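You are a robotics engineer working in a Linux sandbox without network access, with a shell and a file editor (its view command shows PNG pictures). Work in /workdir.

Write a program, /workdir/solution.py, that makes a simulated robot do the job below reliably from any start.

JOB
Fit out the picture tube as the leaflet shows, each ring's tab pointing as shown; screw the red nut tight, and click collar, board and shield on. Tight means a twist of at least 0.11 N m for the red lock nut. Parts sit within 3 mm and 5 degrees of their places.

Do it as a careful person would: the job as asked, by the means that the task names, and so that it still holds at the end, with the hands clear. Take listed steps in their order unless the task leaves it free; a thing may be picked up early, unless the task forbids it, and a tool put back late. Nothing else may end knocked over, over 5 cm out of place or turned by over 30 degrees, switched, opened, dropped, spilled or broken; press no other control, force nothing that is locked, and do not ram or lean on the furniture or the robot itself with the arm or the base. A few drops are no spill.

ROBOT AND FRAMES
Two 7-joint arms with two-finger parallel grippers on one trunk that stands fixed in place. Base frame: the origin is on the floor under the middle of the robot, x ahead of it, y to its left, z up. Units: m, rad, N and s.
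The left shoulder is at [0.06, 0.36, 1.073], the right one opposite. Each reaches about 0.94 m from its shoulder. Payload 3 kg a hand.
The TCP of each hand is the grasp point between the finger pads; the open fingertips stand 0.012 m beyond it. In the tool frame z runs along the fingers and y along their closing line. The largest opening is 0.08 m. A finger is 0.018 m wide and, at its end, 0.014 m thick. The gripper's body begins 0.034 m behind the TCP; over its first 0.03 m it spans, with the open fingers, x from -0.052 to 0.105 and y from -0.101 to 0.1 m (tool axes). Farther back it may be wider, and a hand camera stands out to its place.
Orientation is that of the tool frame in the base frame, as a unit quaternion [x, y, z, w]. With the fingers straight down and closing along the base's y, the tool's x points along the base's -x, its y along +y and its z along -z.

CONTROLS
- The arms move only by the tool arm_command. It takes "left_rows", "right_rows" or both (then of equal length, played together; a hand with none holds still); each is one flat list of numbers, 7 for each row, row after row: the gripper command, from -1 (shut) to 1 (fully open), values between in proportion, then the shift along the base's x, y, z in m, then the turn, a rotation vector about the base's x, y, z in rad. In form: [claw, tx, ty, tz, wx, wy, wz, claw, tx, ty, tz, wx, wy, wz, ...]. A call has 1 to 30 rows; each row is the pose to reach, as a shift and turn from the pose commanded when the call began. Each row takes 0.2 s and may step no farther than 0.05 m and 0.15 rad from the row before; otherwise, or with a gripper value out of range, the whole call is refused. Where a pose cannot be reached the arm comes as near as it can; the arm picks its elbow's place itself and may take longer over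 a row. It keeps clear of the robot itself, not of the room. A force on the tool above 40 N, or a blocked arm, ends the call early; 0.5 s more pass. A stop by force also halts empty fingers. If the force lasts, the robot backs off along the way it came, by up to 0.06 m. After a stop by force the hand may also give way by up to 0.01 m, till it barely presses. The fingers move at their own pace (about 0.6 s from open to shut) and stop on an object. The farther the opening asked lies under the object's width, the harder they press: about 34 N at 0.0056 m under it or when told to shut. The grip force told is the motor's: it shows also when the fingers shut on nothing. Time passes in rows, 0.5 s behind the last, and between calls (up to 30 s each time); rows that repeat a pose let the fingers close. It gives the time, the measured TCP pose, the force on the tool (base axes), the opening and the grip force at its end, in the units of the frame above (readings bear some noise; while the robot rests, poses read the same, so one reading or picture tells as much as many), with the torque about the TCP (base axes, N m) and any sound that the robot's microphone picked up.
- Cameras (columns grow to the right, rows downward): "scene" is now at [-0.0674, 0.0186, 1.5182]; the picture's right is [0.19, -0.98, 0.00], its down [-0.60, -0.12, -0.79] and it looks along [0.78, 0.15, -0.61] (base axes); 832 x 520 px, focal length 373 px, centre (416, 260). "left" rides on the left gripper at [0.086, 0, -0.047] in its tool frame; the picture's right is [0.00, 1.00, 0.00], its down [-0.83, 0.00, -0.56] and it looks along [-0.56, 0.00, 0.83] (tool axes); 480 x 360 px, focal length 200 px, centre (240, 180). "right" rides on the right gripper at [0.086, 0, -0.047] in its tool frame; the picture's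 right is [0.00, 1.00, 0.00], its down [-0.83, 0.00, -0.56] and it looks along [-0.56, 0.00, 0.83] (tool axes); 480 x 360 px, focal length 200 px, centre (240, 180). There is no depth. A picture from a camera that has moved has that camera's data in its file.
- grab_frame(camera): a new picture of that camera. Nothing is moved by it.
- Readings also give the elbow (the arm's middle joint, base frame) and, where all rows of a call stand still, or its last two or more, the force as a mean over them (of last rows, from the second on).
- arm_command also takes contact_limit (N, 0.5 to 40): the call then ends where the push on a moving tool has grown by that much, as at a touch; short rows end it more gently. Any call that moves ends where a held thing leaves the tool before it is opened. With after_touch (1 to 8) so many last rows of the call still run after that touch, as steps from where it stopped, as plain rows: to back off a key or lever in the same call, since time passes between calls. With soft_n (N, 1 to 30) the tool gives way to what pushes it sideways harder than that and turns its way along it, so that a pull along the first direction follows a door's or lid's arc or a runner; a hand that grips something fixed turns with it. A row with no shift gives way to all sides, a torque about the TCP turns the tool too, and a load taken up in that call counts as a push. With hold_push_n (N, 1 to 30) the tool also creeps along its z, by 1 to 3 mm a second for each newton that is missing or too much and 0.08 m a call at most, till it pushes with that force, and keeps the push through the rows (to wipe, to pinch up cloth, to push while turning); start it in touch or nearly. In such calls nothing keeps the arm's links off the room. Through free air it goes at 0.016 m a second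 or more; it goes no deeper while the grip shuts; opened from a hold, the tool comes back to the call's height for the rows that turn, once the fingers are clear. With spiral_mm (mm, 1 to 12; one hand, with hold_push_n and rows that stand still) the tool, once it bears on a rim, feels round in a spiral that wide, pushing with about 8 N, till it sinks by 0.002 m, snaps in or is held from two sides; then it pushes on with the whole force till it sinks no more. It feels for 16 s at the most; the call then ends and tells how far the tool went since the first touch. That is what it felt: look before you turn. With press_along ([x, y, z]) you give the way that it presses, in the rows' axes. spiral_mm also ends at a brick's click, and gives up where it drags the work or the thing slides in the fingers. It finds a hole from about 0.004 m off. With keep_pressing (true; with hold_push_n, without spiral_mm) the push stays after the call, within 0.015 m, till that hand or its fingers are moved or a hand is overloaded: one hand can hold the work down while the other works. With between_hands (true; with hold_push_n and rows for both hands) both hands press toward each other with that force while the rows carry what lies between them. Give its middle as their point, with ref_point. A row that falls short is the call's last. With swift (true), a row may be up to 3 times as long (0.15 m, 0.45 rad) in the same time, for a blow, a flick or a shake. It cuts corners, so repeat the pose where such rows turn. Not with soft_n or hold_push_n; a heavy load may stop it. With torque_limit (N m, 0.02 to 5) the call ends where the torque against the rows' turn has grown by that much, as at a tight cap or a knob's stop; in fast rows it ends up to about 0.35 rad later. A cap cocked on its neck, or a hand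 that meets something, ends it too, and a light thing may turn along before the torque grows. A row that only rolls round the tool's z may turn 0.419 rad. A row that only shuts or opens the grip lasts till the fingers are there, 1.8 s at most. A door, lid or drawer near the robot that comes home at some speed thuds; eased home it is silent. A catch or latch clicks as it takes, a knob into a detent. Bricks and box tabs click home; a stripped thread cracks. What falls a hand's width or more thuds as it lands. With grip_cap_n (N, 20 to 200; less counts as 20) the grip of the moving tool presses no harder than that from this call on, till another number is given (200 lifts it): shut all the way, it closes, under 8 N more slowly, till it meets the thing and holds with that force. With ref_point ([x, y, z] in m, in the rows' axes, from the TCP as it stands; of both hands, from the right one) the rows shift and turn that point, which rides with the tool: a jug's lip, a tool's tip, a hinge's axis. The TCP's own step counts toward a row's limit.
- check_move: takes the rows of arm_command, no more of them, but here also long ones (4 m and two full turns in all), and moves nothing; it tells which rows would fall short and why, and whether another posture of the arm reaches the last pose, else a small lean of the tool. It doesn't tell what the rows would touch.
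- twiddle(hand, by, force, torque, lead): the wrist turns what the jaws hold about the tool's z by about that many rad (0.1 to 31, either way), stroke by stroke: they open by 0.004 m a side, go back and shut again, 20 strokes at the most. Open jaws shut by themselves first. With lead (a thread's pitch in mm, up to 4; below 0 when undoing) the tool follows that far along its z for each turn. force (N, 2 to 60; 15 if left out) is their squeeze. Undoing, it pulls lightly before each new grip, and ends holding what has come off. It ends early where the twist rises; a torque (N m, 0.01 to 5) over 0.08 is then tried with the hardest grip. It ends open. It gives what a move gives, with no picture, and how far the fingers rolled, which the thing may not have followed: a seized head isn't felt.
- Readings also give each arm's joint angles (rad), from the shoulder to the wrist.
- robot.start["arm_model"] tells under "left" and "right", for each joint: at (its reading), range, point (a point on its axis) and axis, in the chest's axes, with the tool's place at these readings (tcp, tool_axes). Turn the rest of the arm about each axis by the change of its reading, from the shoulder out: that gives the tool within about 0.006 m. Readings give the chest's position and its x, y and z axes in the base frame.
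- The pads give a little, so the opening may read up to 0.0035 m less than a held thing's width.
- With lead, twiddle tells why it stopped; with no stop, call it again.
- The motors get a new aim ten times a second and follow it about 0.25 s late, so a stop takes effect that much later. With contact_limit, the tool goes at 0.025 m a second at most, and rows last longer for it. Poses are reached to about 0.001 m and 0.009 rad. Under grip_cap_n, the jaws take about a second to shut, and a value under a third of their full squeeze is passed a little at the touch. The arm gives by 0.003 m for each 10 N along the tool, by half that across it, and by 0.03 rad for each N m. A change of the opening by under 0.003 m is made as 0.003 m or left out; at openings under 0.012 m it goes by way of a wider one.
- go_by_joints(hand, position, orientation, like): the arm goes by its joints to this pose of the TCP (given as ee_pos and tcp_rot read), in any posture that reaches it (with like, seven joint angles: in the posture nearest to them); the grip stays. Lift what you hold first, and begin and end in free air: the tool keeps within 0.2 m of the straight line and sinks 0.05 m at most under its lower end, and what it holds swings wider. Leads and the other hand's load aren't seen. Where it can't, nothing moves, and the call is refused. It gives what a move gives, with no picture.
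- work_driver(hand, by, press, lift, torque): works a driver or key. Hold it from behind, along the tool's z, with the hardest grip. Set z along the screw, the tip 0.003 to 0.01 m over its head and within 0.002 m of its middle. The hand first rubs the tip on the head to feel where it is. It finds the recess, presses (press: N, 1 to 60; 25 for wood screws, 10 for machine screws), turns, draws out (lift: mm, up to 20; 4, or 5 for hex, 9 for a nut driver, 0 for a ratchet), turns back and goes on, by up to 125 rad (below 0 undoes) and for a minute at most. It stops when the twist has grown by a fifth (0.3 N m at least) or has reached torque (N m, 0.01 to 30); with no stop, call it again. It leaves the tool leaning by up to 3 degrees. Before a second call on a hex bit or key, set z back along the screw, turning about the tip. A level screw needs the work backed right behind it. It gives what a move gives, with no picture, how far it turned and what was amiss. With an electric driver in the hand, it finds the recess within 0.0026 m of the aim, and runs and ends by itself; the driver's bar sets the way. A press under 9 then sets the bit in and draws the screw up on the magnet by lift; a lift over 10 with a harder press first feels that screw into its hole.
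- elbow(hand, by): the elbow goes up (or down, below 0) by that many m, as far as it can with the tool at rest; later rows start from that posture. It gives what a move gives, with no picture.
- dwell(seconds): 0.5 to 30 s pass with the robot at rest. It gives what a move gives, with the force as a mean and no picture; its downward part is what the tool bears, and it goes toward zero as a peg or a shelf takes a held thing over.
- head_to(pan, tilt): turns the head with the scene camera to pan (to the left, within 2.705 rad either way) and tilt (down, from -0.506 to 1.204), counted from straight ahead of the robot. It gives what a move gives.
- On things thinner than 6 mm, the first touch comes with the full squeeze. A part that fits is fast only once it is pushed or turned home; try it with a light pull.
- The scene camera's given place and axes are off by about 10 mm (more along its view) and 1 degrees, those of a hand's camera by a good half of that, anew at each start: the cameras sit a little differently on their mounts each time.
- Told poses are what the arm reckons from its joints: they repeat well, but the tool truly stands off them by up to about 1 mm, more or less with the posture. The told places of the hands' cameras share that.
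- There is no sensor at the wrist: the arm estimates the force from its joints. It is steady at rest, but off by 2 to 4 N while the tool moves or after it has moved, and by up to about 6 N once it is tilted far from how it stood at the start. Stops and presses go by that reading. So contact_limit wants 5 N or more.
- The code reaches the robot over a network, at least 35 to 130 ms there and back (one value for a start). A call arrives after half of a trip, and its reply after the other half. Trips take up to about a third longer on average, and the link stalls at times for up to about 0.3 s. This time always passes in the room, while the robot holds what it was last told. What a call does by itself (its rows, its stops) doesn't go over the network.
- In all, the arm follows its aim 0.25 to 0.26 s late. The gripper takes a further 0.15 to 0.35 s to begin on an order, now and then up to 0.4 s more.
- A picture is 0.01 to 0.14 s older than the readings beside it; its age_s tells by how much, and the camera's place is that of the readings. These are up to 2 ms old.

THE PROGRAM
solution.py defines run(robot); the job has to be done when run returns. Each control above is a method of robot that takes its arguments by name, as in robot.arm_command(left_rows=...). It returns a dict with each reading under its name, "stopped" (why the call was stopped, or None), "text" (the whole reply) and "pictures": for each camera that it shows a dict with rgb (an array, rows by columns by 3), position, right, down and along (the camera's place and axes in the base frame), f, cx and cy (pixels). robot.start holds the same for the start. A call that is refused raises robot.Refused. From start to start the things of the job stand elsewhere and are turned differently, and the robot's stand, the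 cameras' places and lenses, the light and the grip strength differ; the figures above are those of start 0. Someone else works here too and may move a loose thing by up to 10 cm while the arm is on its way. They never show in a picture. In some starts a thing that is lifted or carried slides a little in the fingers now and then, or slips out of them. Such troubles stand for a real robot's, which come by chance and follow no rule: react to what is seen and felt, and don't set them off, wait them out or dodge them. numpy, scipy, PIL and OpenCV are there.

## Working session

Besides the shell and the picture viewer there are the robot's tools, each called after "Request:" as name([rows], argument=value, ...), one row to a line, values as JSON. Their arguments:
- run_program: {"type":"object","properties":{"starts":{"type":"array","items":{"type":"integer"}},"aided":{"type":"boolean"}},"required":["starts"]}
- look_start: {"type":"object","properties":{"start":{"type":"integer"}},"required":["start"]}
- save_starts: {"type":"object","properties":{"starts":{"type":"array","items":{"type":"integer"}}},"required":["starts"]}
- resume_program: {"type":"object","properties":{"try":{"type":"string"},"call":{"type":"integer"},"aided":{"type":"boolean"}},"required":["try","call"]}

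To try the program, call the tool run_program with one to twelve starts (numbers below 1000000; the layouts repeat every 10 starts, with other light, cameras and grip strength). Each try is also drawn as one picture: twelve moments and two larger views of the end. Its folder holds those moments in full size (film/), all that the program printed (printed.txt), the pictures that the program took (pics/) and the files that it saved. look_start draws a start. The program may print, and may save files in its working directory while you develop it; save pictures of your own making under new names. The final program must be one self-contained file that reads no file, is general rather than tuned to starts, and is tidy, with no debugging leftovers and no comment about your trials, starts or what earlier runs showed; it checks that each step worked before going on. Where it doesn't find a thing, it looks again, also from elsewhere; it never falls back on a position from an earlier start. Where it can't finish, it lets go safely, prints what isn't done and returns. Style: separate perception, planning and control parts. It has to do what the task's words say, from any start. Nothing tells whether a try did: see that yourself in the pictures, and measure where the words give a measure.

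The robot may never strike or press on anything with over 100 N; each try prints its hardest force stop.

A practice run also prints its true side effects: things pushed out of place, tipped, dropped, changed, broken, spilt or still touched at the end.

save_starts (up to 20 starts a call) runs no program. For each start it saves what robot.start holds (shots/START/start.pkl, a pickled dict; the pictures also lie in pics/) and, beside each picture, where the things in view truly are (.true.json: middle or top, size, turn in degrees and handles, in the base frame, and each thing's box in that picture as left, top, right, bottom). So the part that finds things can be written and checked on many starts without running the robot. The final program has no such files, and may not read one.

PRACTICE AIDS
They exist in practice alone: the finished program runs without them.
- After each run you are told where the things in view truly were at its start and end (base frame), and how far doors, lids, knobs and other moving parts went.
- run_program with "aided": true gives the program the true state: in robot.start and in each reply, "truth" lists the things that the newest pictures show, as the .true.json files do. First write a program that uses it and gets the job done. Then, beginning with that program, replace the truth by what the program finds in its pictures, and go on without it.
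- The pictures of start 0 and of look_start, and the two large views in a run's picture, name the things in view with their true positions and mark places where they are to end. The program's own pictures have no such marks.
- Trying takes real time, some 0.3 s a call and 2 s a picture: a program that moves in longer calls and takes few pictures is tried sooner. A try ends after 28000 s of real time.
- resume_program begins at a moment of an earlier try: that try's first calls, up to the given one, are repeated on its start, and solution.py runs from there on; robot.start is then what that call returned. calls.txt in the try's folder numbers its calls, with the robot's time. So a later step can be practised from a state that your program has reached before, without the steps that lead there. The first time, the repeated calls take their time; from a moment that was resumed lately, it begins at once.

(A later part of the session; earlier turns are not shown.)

Request:
resume_program(try="011_start1", call=168, aided=true)

```text
start 1: the program ran to its end; ended at 492 s after 68 calls; force stops 0; side effects: none; picture: runs/015_start1/film.png
truly, at the start (base frame, m): picture tube middle [0.728, 0.195, 0.968], turned -94.0 degrees; blue degaussing coil middle [0.674, 0.44, 0.865], turned 84.0 degrees; deflection yoke middle [0.704, 0.483, 0.898], turned -58.0 degrees; purple magnet ring middle [0.672, 0.016, 0.878], turned -86.0 degrees; white spacer middle [0.747, 0.021, 0.878], turned -86.0 degrees; green magnet ring middle [0.677, -0.051, 0.878], turned -86.0 degrees; white spacer middle [0.752, -0.045, 0.878], turned -86.0 degrees; yellow magnet ring middle [0.681, -0.117, 0.878], turned -86.0 degrees; white spacer middle [0.756, -0.112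, 0.878], turned -86.0 degrees; red lock nut middle [0.761, -0.179, 0.88], turned 4.0 degrees; steel neck collar middle [0.693, -0.183, 0.88], turned 4.0 degrees; brown neck board middle [0.827, 0.472, 0.871], turned 143.0 degrees; tin shield middle [0.588, -0.262, 0.867], turned -68.0 degrees; ring board middle [0.699, -0.082, 0.869], turned -86.0 degrees; leaflet middle [0.936, -0.075, 0.993], turned -90.0 degrees
truly, at the end (base frame, m): picture tube middle [0.728, 0.195, 0.968], turned -94.0 degrees; blue degaussing coil middle [0.727, 0.195, 0.887], turned 85.0 degrees; deflection yoke middle [0.727, 0.195, 0.999], turned -96.0 degrees; purple magnet ring middle [0.728, 0.201, 1.006], turned 175.0 degrees; white spacer middle [0.728, 0.195, 1.01], turned -131.0 degrees; green magnet ring middle [0.72, 0.196, 1.015], turned -96.0 degrees; white spacer middle [0.728, 0.194, 1.019], turned -131.0 degrees; yellow magnet ring middle [0.727, 0.188, 1.023], turned -6.0 degrees; white spacer middle [0.728, 0.194, 1.027], turned -151.0 degrees; red lock nut middle [0.728, 0.195, 1.034], turned -53.0 degrees; steel neck collar middle [0.693, -0.183, 0.88], turned 4.0 degrees; brown neck board middle [0.728, 0.195, 1.076], turned -93.0 degrees; tin shield middle [0.734, 0.195, 1.087], turned -93.0 degrees; ring board middle [0.699, -0.083, 0.869], turned -86.0 degrees; yoke rest middle [0.91, 0.335, 0.87], turned -90.0 degrees; small spray bottle middle [0.72, 0.65, 0.972], turned 90.0 degrees
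truly, parts that move: right door of the cupboard turns from 0 (shut) to 110 (open) degrees: 0 at the start, 0 to 0 on the way, 0 at the end; small spray bottle trigger turns from 0 (shut) to 20 (open) degrees: -0 at the start, -0 to -0 on the way, -0 at the end
1] [2.2, -0.6, -2.1]
   X ['time: 428.8', 'heard: snap'] [0.7286, 0.1953, 1.0788] [2.7, 0.1, 27.9]
   T brown neck board [0.728, 0.195, 1.076] -93.0 0 [1.065, 1.088]
raw -1 0
   X ['time: 429.8'] [0.7286, 0.1953, 1.0787] [2.8, 0.0, 27.9]
raw -1 0.002
   X ['time: 430.7'] [0.7286, 0.1952, 1.0786] [2.8, -0.1, 24.7]
raw 0.85 0
   X ['time: 432.9'] [0.7286, 0.1952, 1.0786] [0.3, -1.7, -0.6]
raw 0.85 0.01
   X ['time: 433.9'] [0.7272, 0.195, 1.0732] [0.5, 0.0, 0.2]
raw 0.85 0.04
   X ['time: 434.8'] [0.7272, 0.195, 1.1139] [0.8, -0.4, 1.2]
r  err[-0.6 -0.9 11.6] [ 0.6334 -0.0059  0.8846] F [-0.1, -2.5, 2.0] gap 0.0273 36.8 ["stopped in row 9 (right hand): the force on the tool changed by as much as was asked; the commanded pose now lies on the row's line, as far along as t"]
   T tin shield [0.634, -0.004, 0.875] -86.0 0 [0.868, 0.881]
l  err[ 0.5 -1.1  2.7] [ 0.6345 -0.0051  0.8882] F [0.9, -0.1, 1.4] gap 0.0398 0.1 ["stopped in row 7 (left hand): the force on the tool changed by as much as was asked; the commanded pose now lies on the row's line, as far along as th"]
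   T tin shield [0.734, 0.196, 1.108] -94.0 0 [1.101, 1.115]
l  err[-0.5  0.7 18.1] [0.7342 0.1963 1.1031] F [0.2, -1.2, 2.5] gap 0.0273 37.1 ["stopped in row 6 (left hand): the force on the tool changed by as much as was asked; the commanded pose now lies on the row's line, as far along as th"]
   X ['time: 466.9', 'stopped in row 6 (left hand): the force on the tool changed by as much as was asked; the commanded pose now li'] [0.7342, 0.1963, 1.1031] [0.2, -1.2, 2.5]
   T tin shield [0.734, 0.196, 1.09] -94.0 0 [1.084, 1.097]
   X ['time: 474.0', 'the left tool went since the first touch: [0.0001, -0.0015, -0.0025]', 'stopped in row 10 (left hand): it sank and bears again, or is held from two sides; the commanded pose is now t'] [0.7343, 0.1948, 1.1005] [0.5, -1.3, 1.9]
   T tin shield [0.734, 0.195, 1.088] -93.0 0 [1.081, 1.095]
   X ['time: 476.6', 'heard: snap'] [0.734, 0.1952, 1.0983] [-5.9, 1.0, 27.2]
   T tin shield [0.734, 0.195, 1.087] -93.0 0 [1.08, 1.093]
l  err[  0.9  -0.5 -15.7] [0.7349 0.1947 1.1426] F [2.0, -0.3, -0.1] gap 0.0362 0.1 []
   T tin shield [0.734, 0.195, 1.087] -93.0 0 [1.08, 1.093]
r  err[  27.9   -0.6 -110.7] [ 0.5279 -0.2506  1.0893] F [1.5, 0.0, 0.1] gap 0.0404 0.1 ['the right forearm leant on something, up to 42 N', 'stops so far: 1', 'stopped in row 12 (right hand): the arm was blocked (forearm on something outside); the commanded pose is now the measured one']
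```

```bash
cd /workdir; cat runs/015_start1/printed.txt | cut -c1-330
```

```text
   X ['time: 327.7', 'fingers rolled: 0.14', 'strokes: 2', 'stopped: the twist at the wrist rose to the torque asked for'] [0.7274, 0.1947, 1.0455] [1.6, 1.8, -0.2]
0.22 [('nut', -45.0), ('yellow', -4.0), ('green', -94.0), ('purple', 176.0), ('yoke', -94.0), ('tube', -94.0)]
   X ['time: 341.4', 'fingers rolled: 0.14', 'strokes: 2', 'stopped: the twist at the wrist rose to the torque asked for'] [0.7267, 0.1945, 1.0457] [1.9, 0.7, -0.4]
0.32 [('nut', -46.0), ('yellow', -2.0), ('green', -92.0), ('purple', 178.0), ('yoke', -92.0), ('tube', -94.0)]
   X ['time: 367.2', 'fingers rolled: 2.007', 'strokes: 3'] [0.7277, 0.1959, 1.0464] [1.1, 1.1, -0.3]
0.45 [('nut', -52.0), ('yellow', -5.0), ('green', -95.0), ('purple', 175.0), ('yoke', -95.0), ('tube', -94.0)]
   X ['time: 384.1', 'fingers rolled: 2.007', 'strokes: 2'] [0.7275, 0.1952, 1.0472] [2.2, 0.9, -0.4]
0.65 [('nut', -53.0), ('yellow', -6.0), ('green', -95.0), ('purple', 175.0), ('yoke', -95.0), ('tube', -94.0)]
   X ['time: 407.9', 'fingers rolled: 2.007', 'strokes: 2'] [0.728, 0.1953, 1.0474] [1.2, 1.2, 0.0]
0.9 [('nut', -53.0), ('yellow', -6.0), ('green', -96.0), ('purple', 175.0), ('yoke', -96.0), ('tube', -94.0)]
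   T brown neck board [0.726, 0.195, 1.107] -94.0 0 [1.096, 1.119]
l  err[ 0.   0.2 18.1] [0.7277 0.1952 1.0881] F [2.2, -0.6, -2.1] gap 0.055 36.4 ["stopped in row 9 (left hand): the force on the tool changed by as much as was asked; the commanded pose now lies on the row's line, as far along as th"]
   X ['time: 426.2', 'stopped in row 9 (left hand): the force on the tool changed by as much as was asked; the commanded pose now li'] [0.7277, 0.1952, 1.0881] [2.2, -0.6, -2.1]
   X ['time: 428.8', 'heard: snap'] [0.7286, 0.1953, 1.0788] [2.7, 0.1, 27.9]
   T brown neck board [0.728, 0.195, 1.076] -93.0 0 [1.065, 1.088]
raw -1 0
   X ['time: 429.8'] [0.7286, 0.1953, 1.0787] [2.8, 0.0, 27.9]
raw -1 0.002
   X ['time: 430.7'] [0.7286, 0.1952, 1.0786] [2.8, -0.1, 24.7]
raw 0.85 0
   X ['time: 432.9'] [0.7286, 0.1952, 1.0786] [0.3, -1.7, -0.6]
raw 0.85 0.01
   X ['time: 433.9'] [0.7272, 0.195, 1.0732] [0.5, 0.0, 0.2]
raw 0.85 0.04
   X ['time: 434.8'] [0.7272, 0.195, 1.1139] [0.8, -0.4, 1.2]
r  err[-0.6 -0.9 11.6] [ 0.6334 -0.0059  0.8846] F [-0.1, -2.5, 2.0] gap 0.0273 36.8 ["stopped in row 9 (right hand): the force on the tool changed by as much as was asked; the commanded pose now lies on the row's line, as far along as t"]
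   T tin shield [0.634, -0.004, 0.875] -86.0 0 [0.868, 0.881]
l  err[ 0.5 -1.1  2.7] [ 0.6345 -0.0051  0.8882] F [0.9, -0.1, 1.4] gap 0.0398 0.1 ["stopped in row 7 (left hand): the force on the tool changed by as much as was asked; the commanded pose now lies on the row's line, as far along as th"]
   T tin shield [0.734, 0.196, 1.108] -94.0 0 [1.101, 1.115]
l  err[-0.5  0.7 18.1] [0.7342 0.1963 1.1031] F [0.2, -1.2, 2.5] gap 0.0273 37.1 ["stopped in row 6 (left hand): the force on the tool changed by as much as was asked; the commanded pose now lies on the row's line, as far along as th"]
   X ['time: 466.9', 'stopped in row 6 (left hand): the force on the tool changed by as much as was asked; the commanded pose now li'] [0.7342, 0.1963, 1.1031] [0.2, -1.2, 2.5]
   T tin shield [0.734, 0.196, 1.09] -94.0 0 [1.084, 1.097]
   X ['time: 474.0', 'the left tool went since the first touch: [0.0001, -0.0015, -0.0025]', 'stopped in row 10 (left hand): it sank and bears again, or is held from two sides; the commanded pose is now t'] [0.7343, 0.1948, 1.1005] [0.5, -1.3, 1.9]
   T tin shield [0.734, 0.195, 1.088] -93.0 0 [1.081, 1.095]
   X ['time: 476.6', 'heard: snap'] [0.734, 0.1952, 1.0983] [-5.9, 1.0, 27.2]
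   T tin shield [0.734, 0.195, 1.087] -93.0 0 [1.08, 1.093]
l  err[  0.9  -0.5 -15.7] [0.7349 0.1947 1.1426] F [2.0, -0.3, -0.1] gap 0.0362 0.1 []
   T tin shield [0.734, 0.195, 1.087] -93.0 0 [1.08, 1.093]
r  err[  27.9   -0.6 -110.7] [ 0.5279 -0.2506  1.0893] F [1.5, 0.0, 0.1] gap 0.0404 0.1 ['the right forearm leant on something, up to 42 N', 'stops so far: 1', 'stopped in row 12 (right hand): the arm was blocked (forearm on something outside); the commanded pose is now the measured one']
```

```bash
cd /workdir && ls && wc -l src/*.py && cat build.sh && cat src/00_head.py src/10_geometry.py src/20_parts.py
```

```text
ba.py
base.py
base2.py
build.sh
cal.pkl
cal004.pkl
colours.pkl
exp.py
kin.py
lib.py
pics
runs
shots
solution.py
src
start0
t.py
tools.py
v
   23 src/00_head.py
  225 src/10_geometry.py
   55 src/20_parts.py
  214 src/30_camera.py
  248 src/32_fit.py
  765 total
#!/bin/bash
cd /workdir && cat src/*.py > lib.py && python3 -c "import lib"
"""Fit out the picture tube: coil, yoke, rings and spacers, nut, collar, board, shield.

The file has five parts: geometry (poses, solids, the parts' shapes), perception (what
the hand cameras show), planning (reach, clearance, grasps), control (arm commands)
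and the job itself.  Lengths are in metres, angles in radians, poses are 4x4 matrices.
"""
import itertools

import cv2
import numpy as np
from scipy import ndimage, sparse
from scipy.spatial.transform import Rotation

MM = 0.001
DEG = np.pi / 180
UP = np.array([0.0, 0.0, 1.0])
HANDS = ("left", "right")


class Failed(Exception):
    """A step did not work; the message says why."""


# ======================================================================================
# Geometry
# ======================================================================================

def pose(position=(0, 0, 0), turn=(0, 0, 0)):
    """The pose at `position`, turned by the rotation vector `turn`."""
    result = np.eye(4)
    result[:3, :3] = Rotation.from_rotvec(turn).as_matrix()
    result[:3, 3] = position
    return result


def upright(position, yaw=0.0):
    return pose(position, UP * yaw)


def shifted(frame, shift):
    result = frame.copy()
    result[:3, 3] += shift
    return result


def placed_at(frame, position):
    return shifted(frame, position - frame[:3, 3])


def nudged(frame, step):
    """`frame` shifted by step[:3] and turned about its origin by step[3:], in outer axes."""
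    return placed_at(pose(turn=step[3:]) @ frame, frame[:3, 3] + step[:3])


def step_between(start, end):
    """The step for which nudged(start, step) is `end`."""
    turn = Rotation.from_matrix(end[:3, :3] @ start[:3, :3].T).as_rotvec()
    return np.r_[end[:3, 3] - start[:3, 3], turn]


def inverse(frame):
    return np.linalg.inv(frame)


def apply(frame, points):
    return points @ frame[:3, :3].T + frame[:3, 3]


def norm(vectors):
    return np.linalg.norm(vectors, axis=-1)


def unit(vectors):
    return vectors / np.maximum(norm(vectors), 1e-12)[..., None]


def wrap(angle, period=2 * np.pi):
    return (angle + period / 2) % period - period / 2


def yaw_of(frame):
    return np.arctan2(frame[1, 0] - frame[0, 1], frame[0, 0] + frame[1, 1])


def tilt_of(frame):
    return np.arccos(np.clip(frame[2, 2], -1, 1))


def spread(low, high, spacing):
    """The middles of equal pieces, about `spacing` long, of the range from low to high."""
    count = max(1, int(round((high - low) / spacing)))
    return low + (np.arange(count) + 0.5) * (high - low) / count


class Box:
    """A block with the given x, y and z ranges in mm, turned by `yaw` about the z axis."""

    def __init__(self, colour, x, y, z, yaw=0.0, sharp=True):
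        self.colour, self.sharp = colour, sharp
        self.low, self.high = np.array([x, y, z], float).T * MM
        self.axes = upright((0, 0, 0), yaw)[:3, :3]

    def distance(self, points):
        points = points @ self.axes
        beyond = np.maximum(self.low - points, points - self.high)
        return norm(np.maximum(beyond, 0)) + np.minimum(beyond.max(-1), 0)

    def hit(self, origins, rays):
        """How far each ray goes till it meets the solid (infinite where it misses)."""
        origins, rays = origins @ self.axes, rays @ self.axes + 1e-12
        first, second = (self.low - origins) / rays, (self.high - origins) / rays
        enter, leave = np.minimum(first, second).max(-1), np.maximum(first, second).min(-1)
        return np.where((enter < leave) & (enter > 0), enter, np.inf)

    def edges(self, eye, spacing):
        """Points and directions of the lines that may show as edges from `eye`."""
        points, directions = [], []
        for axis in range(3):
            others = [a for a in range(3) if a != axis]
            along = spread(self.low[axis], self.high[axis], spacing)
            for corner in itertools.product(*[(self.low[a], self.high[a]) for a in others]):
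                line = np.empty((len(along), 3))
                line[:, axis], line[:, others] = along, corner
                points.append(line)
                directions.append(np.tile(np.eye(3)[axis], (len(along), 1)))
        return np.concatenate(points) @ self.axes.T, np.concatenate(directions) @ self.axes.T


class Cone:
    """An upright cylinder or cut cone, maybe with a bore; sizes in mm."""

    def __init__(self, colour, radius, z, bore=0.0, at=(0, 0), sharp=True):
        self.colour, self.sharp = colour, sharp
        self.radii, self.heights = np.broadcast_to(radius, 2) * MM, np.array(z) * MM
        self.bore, self.middle = bore * MM, np.array([*at, 0]) * MM
        self.slope = np.diff(self.radii)[0] / np.diff(self.heights)[0]

    def _radius(self, z):
        return self.radii[0] + self.slope * (z - self.heights[0])

    def distance(self, points):
        points = points - self.middle
        radial, z = norm(points[..., :2]), points[..., 2]
        side = (radial - self._radius(np.clip(z, *self.heights))) / np.hypot(1, self.slope)
        end = np.maximum(self.heights[0] - z, z - self.heights[1])
        return np.hypot(np.maximum(side, 0), np.maximum(end, 0)) + np.minimum(np.maximum(side, end), 0)

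    @staticmethod
    def _within(origins, rays, radius, growth):
        """The stretch of each ray that lies within a radius that grows along it."""
        a = (rays[..., :2] ** 2).sum(-1) - growth ** 2 + 1e-12
        b = (origins[..., :2] * rays[..., :2]).sum(-1) - radius * growth
        c = (origins[..., :2] ** 2).sum(-1) - radius ** 2
        root = np.sqrt(np.maximum(b * b - a * c, 0)) / np.abs(a)
        near, far = -b / a - root, -b / a + root
        return (np.where(a > 0, near, np.where(growth > 0, far, -np.inf)),
                np.where(a > 0, far, np.where(growth > 0, np.inf, near)))

    def hit(self, origins, rays):
        origins, rise = origins - self.middle, rays[..., 2] + 1e-12
        first, second = ((height - origins[..., 2]) / rise for height in self.heights)
        enter, leave = self._within(origins, rays, self._radius(origins[..., 2]), self.slope * rise)
        enter, leave = np.maximum(enter, np.minimum(first, second)), np.minimum(leave, np.maximum(first, second))
        if self.bore:
            hole, wall = self._within(origins, rays, self.bore, 0.0)
            enter = np.where((hole < enter) & (enter < wall), wall, enter)
        return np.where((enter < leave) & (enter > 0), enter, np.inf)

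    def edges(self, eye, spacing):
        points, directions = [], []
        circles = list(zip(self.radii, self.heights)) + [(self.bore, z) for z in self.heights if self.bore]
        for radius, z in circles:
            angles = spread(0, 2 * np.pi, spacing / radius)
            outward = np.c_[np.cos(angles), np.sin(angles), 0 * angles]
            points.append(outward * radius + UP * z)
            directions.append(np.cross(UP, outward))
        eye = eye - self.middle
        cosine = self._radius(eye[2]) / max(norm(eye[:2]), 1e-9)
        if abs(cosine) < 1:
            z = spread(*self.heights, spacing)
            for angle in np.arctan2(eye[1], eye[0]) + np.arccos(cosine) * np.array([-1, 1]):
                outward = np.array([np.cos(angle), np.sin(angle), 0])
                points.append(np.outer(self._radius(z), outward) + np.outer(z, UP))
                directions.append(np.tile(unit(UP + self.slope * outward), (len(z), 1)))
        return np.concatenate(points) + self.middle, np.concatenate(directions)


class Loop:
    """A level loop of round wire in the shape of a rounded rectangle; sizes in mm."""

    POWER = 5

    def __init__(self, colour, half_sizes, radius):
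        self.colour, self.sharp = colour, True
        self.half, self.radius = np.array(half_sizes) * MM, radius * MM

    def _across(self, points):
        """The level offset of points from the wire's middle line, and the way outward."""
        scaled = points[..., :2] / self.half + 1e-9
        size = (np.abs(scaled) ** self.POWER).sum(-1, keepdims=True) ** (1 / self.POWER)
        slope = np.sign(scaled) * np.abs(scaled / size) ** (self.POWER - 1) / self.half
        return (size[..., 0] - 1) / norm(slope), unit(slope)

    def line(self, angles):
        """Points of the middle line at the given bearings, and the wire's direction there."""
        ways = np.c_[np.cos(angles), np.sin(angles)]
        points = ways / (np.abs(ways / self.half) ** self.POWER).sum(1, keepdims=True) ** (1 / self.POWER)
        outward = np.c_[self._across(points)[1], np.zeros(len(ways))]
        return np.c_[points, np.full(len(ways), self.radius)], np.cross(UP, outward)

    def distance(self, points):
        return np.hypot(self._across(points)[0], points[..., 2] - self.radius) - self.radius

    def hit(self, origins, rays):
        reach = (self.radius - origins[..., 2]) / (rays[..., 2] + 1e-12)
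        offset, outward = self._across(origins + reach[..., None] * rays)
        steepness = np.abs(rays[..., 2]) / np.hypot(rays[..., 2], (rays[..., :2] * outward).sum(-1))
        return np.where((np.abs(offset) * steepness < self.radius) & (reach > 0), reach, np.inf)

    def edges(self, eye, spacing):
        points, directions = self.line(spread(0, 2 * np.pi, spacing / self.half.mean()))
        side = unit(np.cross(directions, points - eye)) * self.radius
        return np.r_[points + side, points - side], np.r_[directions, directions]


def cast(bodies, origins, rays):
    """The reach of each ray and the number of the solid it meets (-1: none), and the solids.

    `bodies` are pairs of a list of solids and its pose.
    """
    reaches, solids = [np.full(len(rays), 1e6)], []
    for shape, frame in bodies:
        local_origins, local_rays = apply(inverse(frame), origins), rays @ frame[:3, :3]
        reaches += [solid.hit(local_origins, local_rays) for solid in shape]
        solids += shape
    return np.min(reaches, 0), np.argmin(reaches, 0) - 1, solids


def hand_shape(gap):
    """The solids of a hand in its tool frame, with the fingers `gap` apart."""
    half = gap / 2 / MM
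    shape = [Box(None, (-19, 19), (-101, 101), (-100, -34))]
    for side in (-1, 1):
        shape += [Box(None, (-9.5, 9.5), sorted((side * (half - 0.5), side * (half + 14))), (-10, 12)),
                  Box(None, (-11, 11), sorted((side * (half + 1), side * (half + 26))), (-34, -8))]
    return shape


class Kind:
    """One sort of part.  Its frame lies at the middle of its underside, with x to its front."""

    def __init__(self, name, shape, period=2 * np.pi):
        self.name, self.shape = name, shape
        self.period = period  # the turn after which it looks the same; 0 for a round part
        self.skin = np.concatenate([solid.edges(UP, 6 * MM)[0] for solid in shape])
        self.radius = norm(self.skin[:, :2]).max()
        self.height = self.skin[:, 2].max()


def magnet_ring(colour):
    return Kind(f"{colour} ring", [Cone(colour, 21.3, (0, 4.2), bore=14.8),
                                   Box(colour, (20.5, 36), (-4.75, 4.75), (0, 4.2))])


TUBE = Kind("tube", [
    Box("dark", (-86, 86), (-106, 106), (0, 22)),
    Box("dark", (-66, 66), (-80, 80), (22, 48), sharp=False),
    Box("dark", (-56, 56), (-68, 68), (48, 66), sharp=False),
    Cone("dark", (62, 45), (66, 88), sharp=False),
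    Cone("grey", (45, 30), (88, 102), sharp=False),
    Cone("grey", (30, 17), (102, 118), sharp=False),
    Cone("grey", (17, 11), (118, 131), sharp=False),
    Cone("grey", 11, (131, 204)),
    Cone("grey", (11, 8), (204, 206), sharp=False),
    Cone("black", 5, (206, 216)),
    Box("red", (30, 45), (-6, 6), (88, 104)),
    Box("red", (-57, -46), (-9, 9), (70, 84), sharp=False),
    Box("black", (30, 45), (-6, 6), (88, 104), yaw=120 * DEG),
    Box("black", (30, 45), (-6, 6), (88, 104), yaw=-120 * DEG)])
COIL = Kind("coil", [Loop("blue", (77, 97), 5)], np.pi)
YOKE = Kind("yoke", [
    Cone("white", 42.5, (0, 4)),
    Cone("copper", 40.5, (4, 9)),
    Cone("copper", (40.5, 27), (9, 16.5)),
    Cone("black", 26.5, (16.5, 36)),
    Cone("white", 22, (36, 40)),
    Cone("white", 14.3, (40, 76), bore=11.5),
    Box("tan", (23, 31), (-12, 12), (20, 35))])
PURPLE, GREEN, YELLOW = (magnet_ring(colour) for colour in ("purple", "green", "yellow"))
SPACER = Kind("spacer", [Cone("white", 19, (0, 4.2), bore=14.8)], 0)
NUT = Kind("nut", [Cone("red", 19.7, (0, 9), bore=14.6)], 0)
COLLAR = Kind("collar", [Cone("steel", 15.7, (0, 9), bore=11.3)], 0)
BOARD = Kind("board", [
    Cone("black", 9, (0, 13)),
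    Box("brown", (-33, 33), (-28, 28), (13, 14.5)),
    Box("black", (-18, 6), (-17, 17), (14.5, 18.5)),
    Box("white", (25.7, 32.3), (-12, 12), (14.5, 22.5)),
    Cone("blue", 2.5, (14.5, 22.5), at=(28, 21)),
    Cone("blue", 2.5, (14.5, 22.5), at=(28, -21))])
SHIELD = Kind("shield", [Box("steel", (-13.8, 13.8), (-18.8, 18.8), (0, 13.6))], np.pi)
TRAY = Kind("ring board", [Box("wood", (-92.5, 92.5), (-135, 135), (0, 8))])
```

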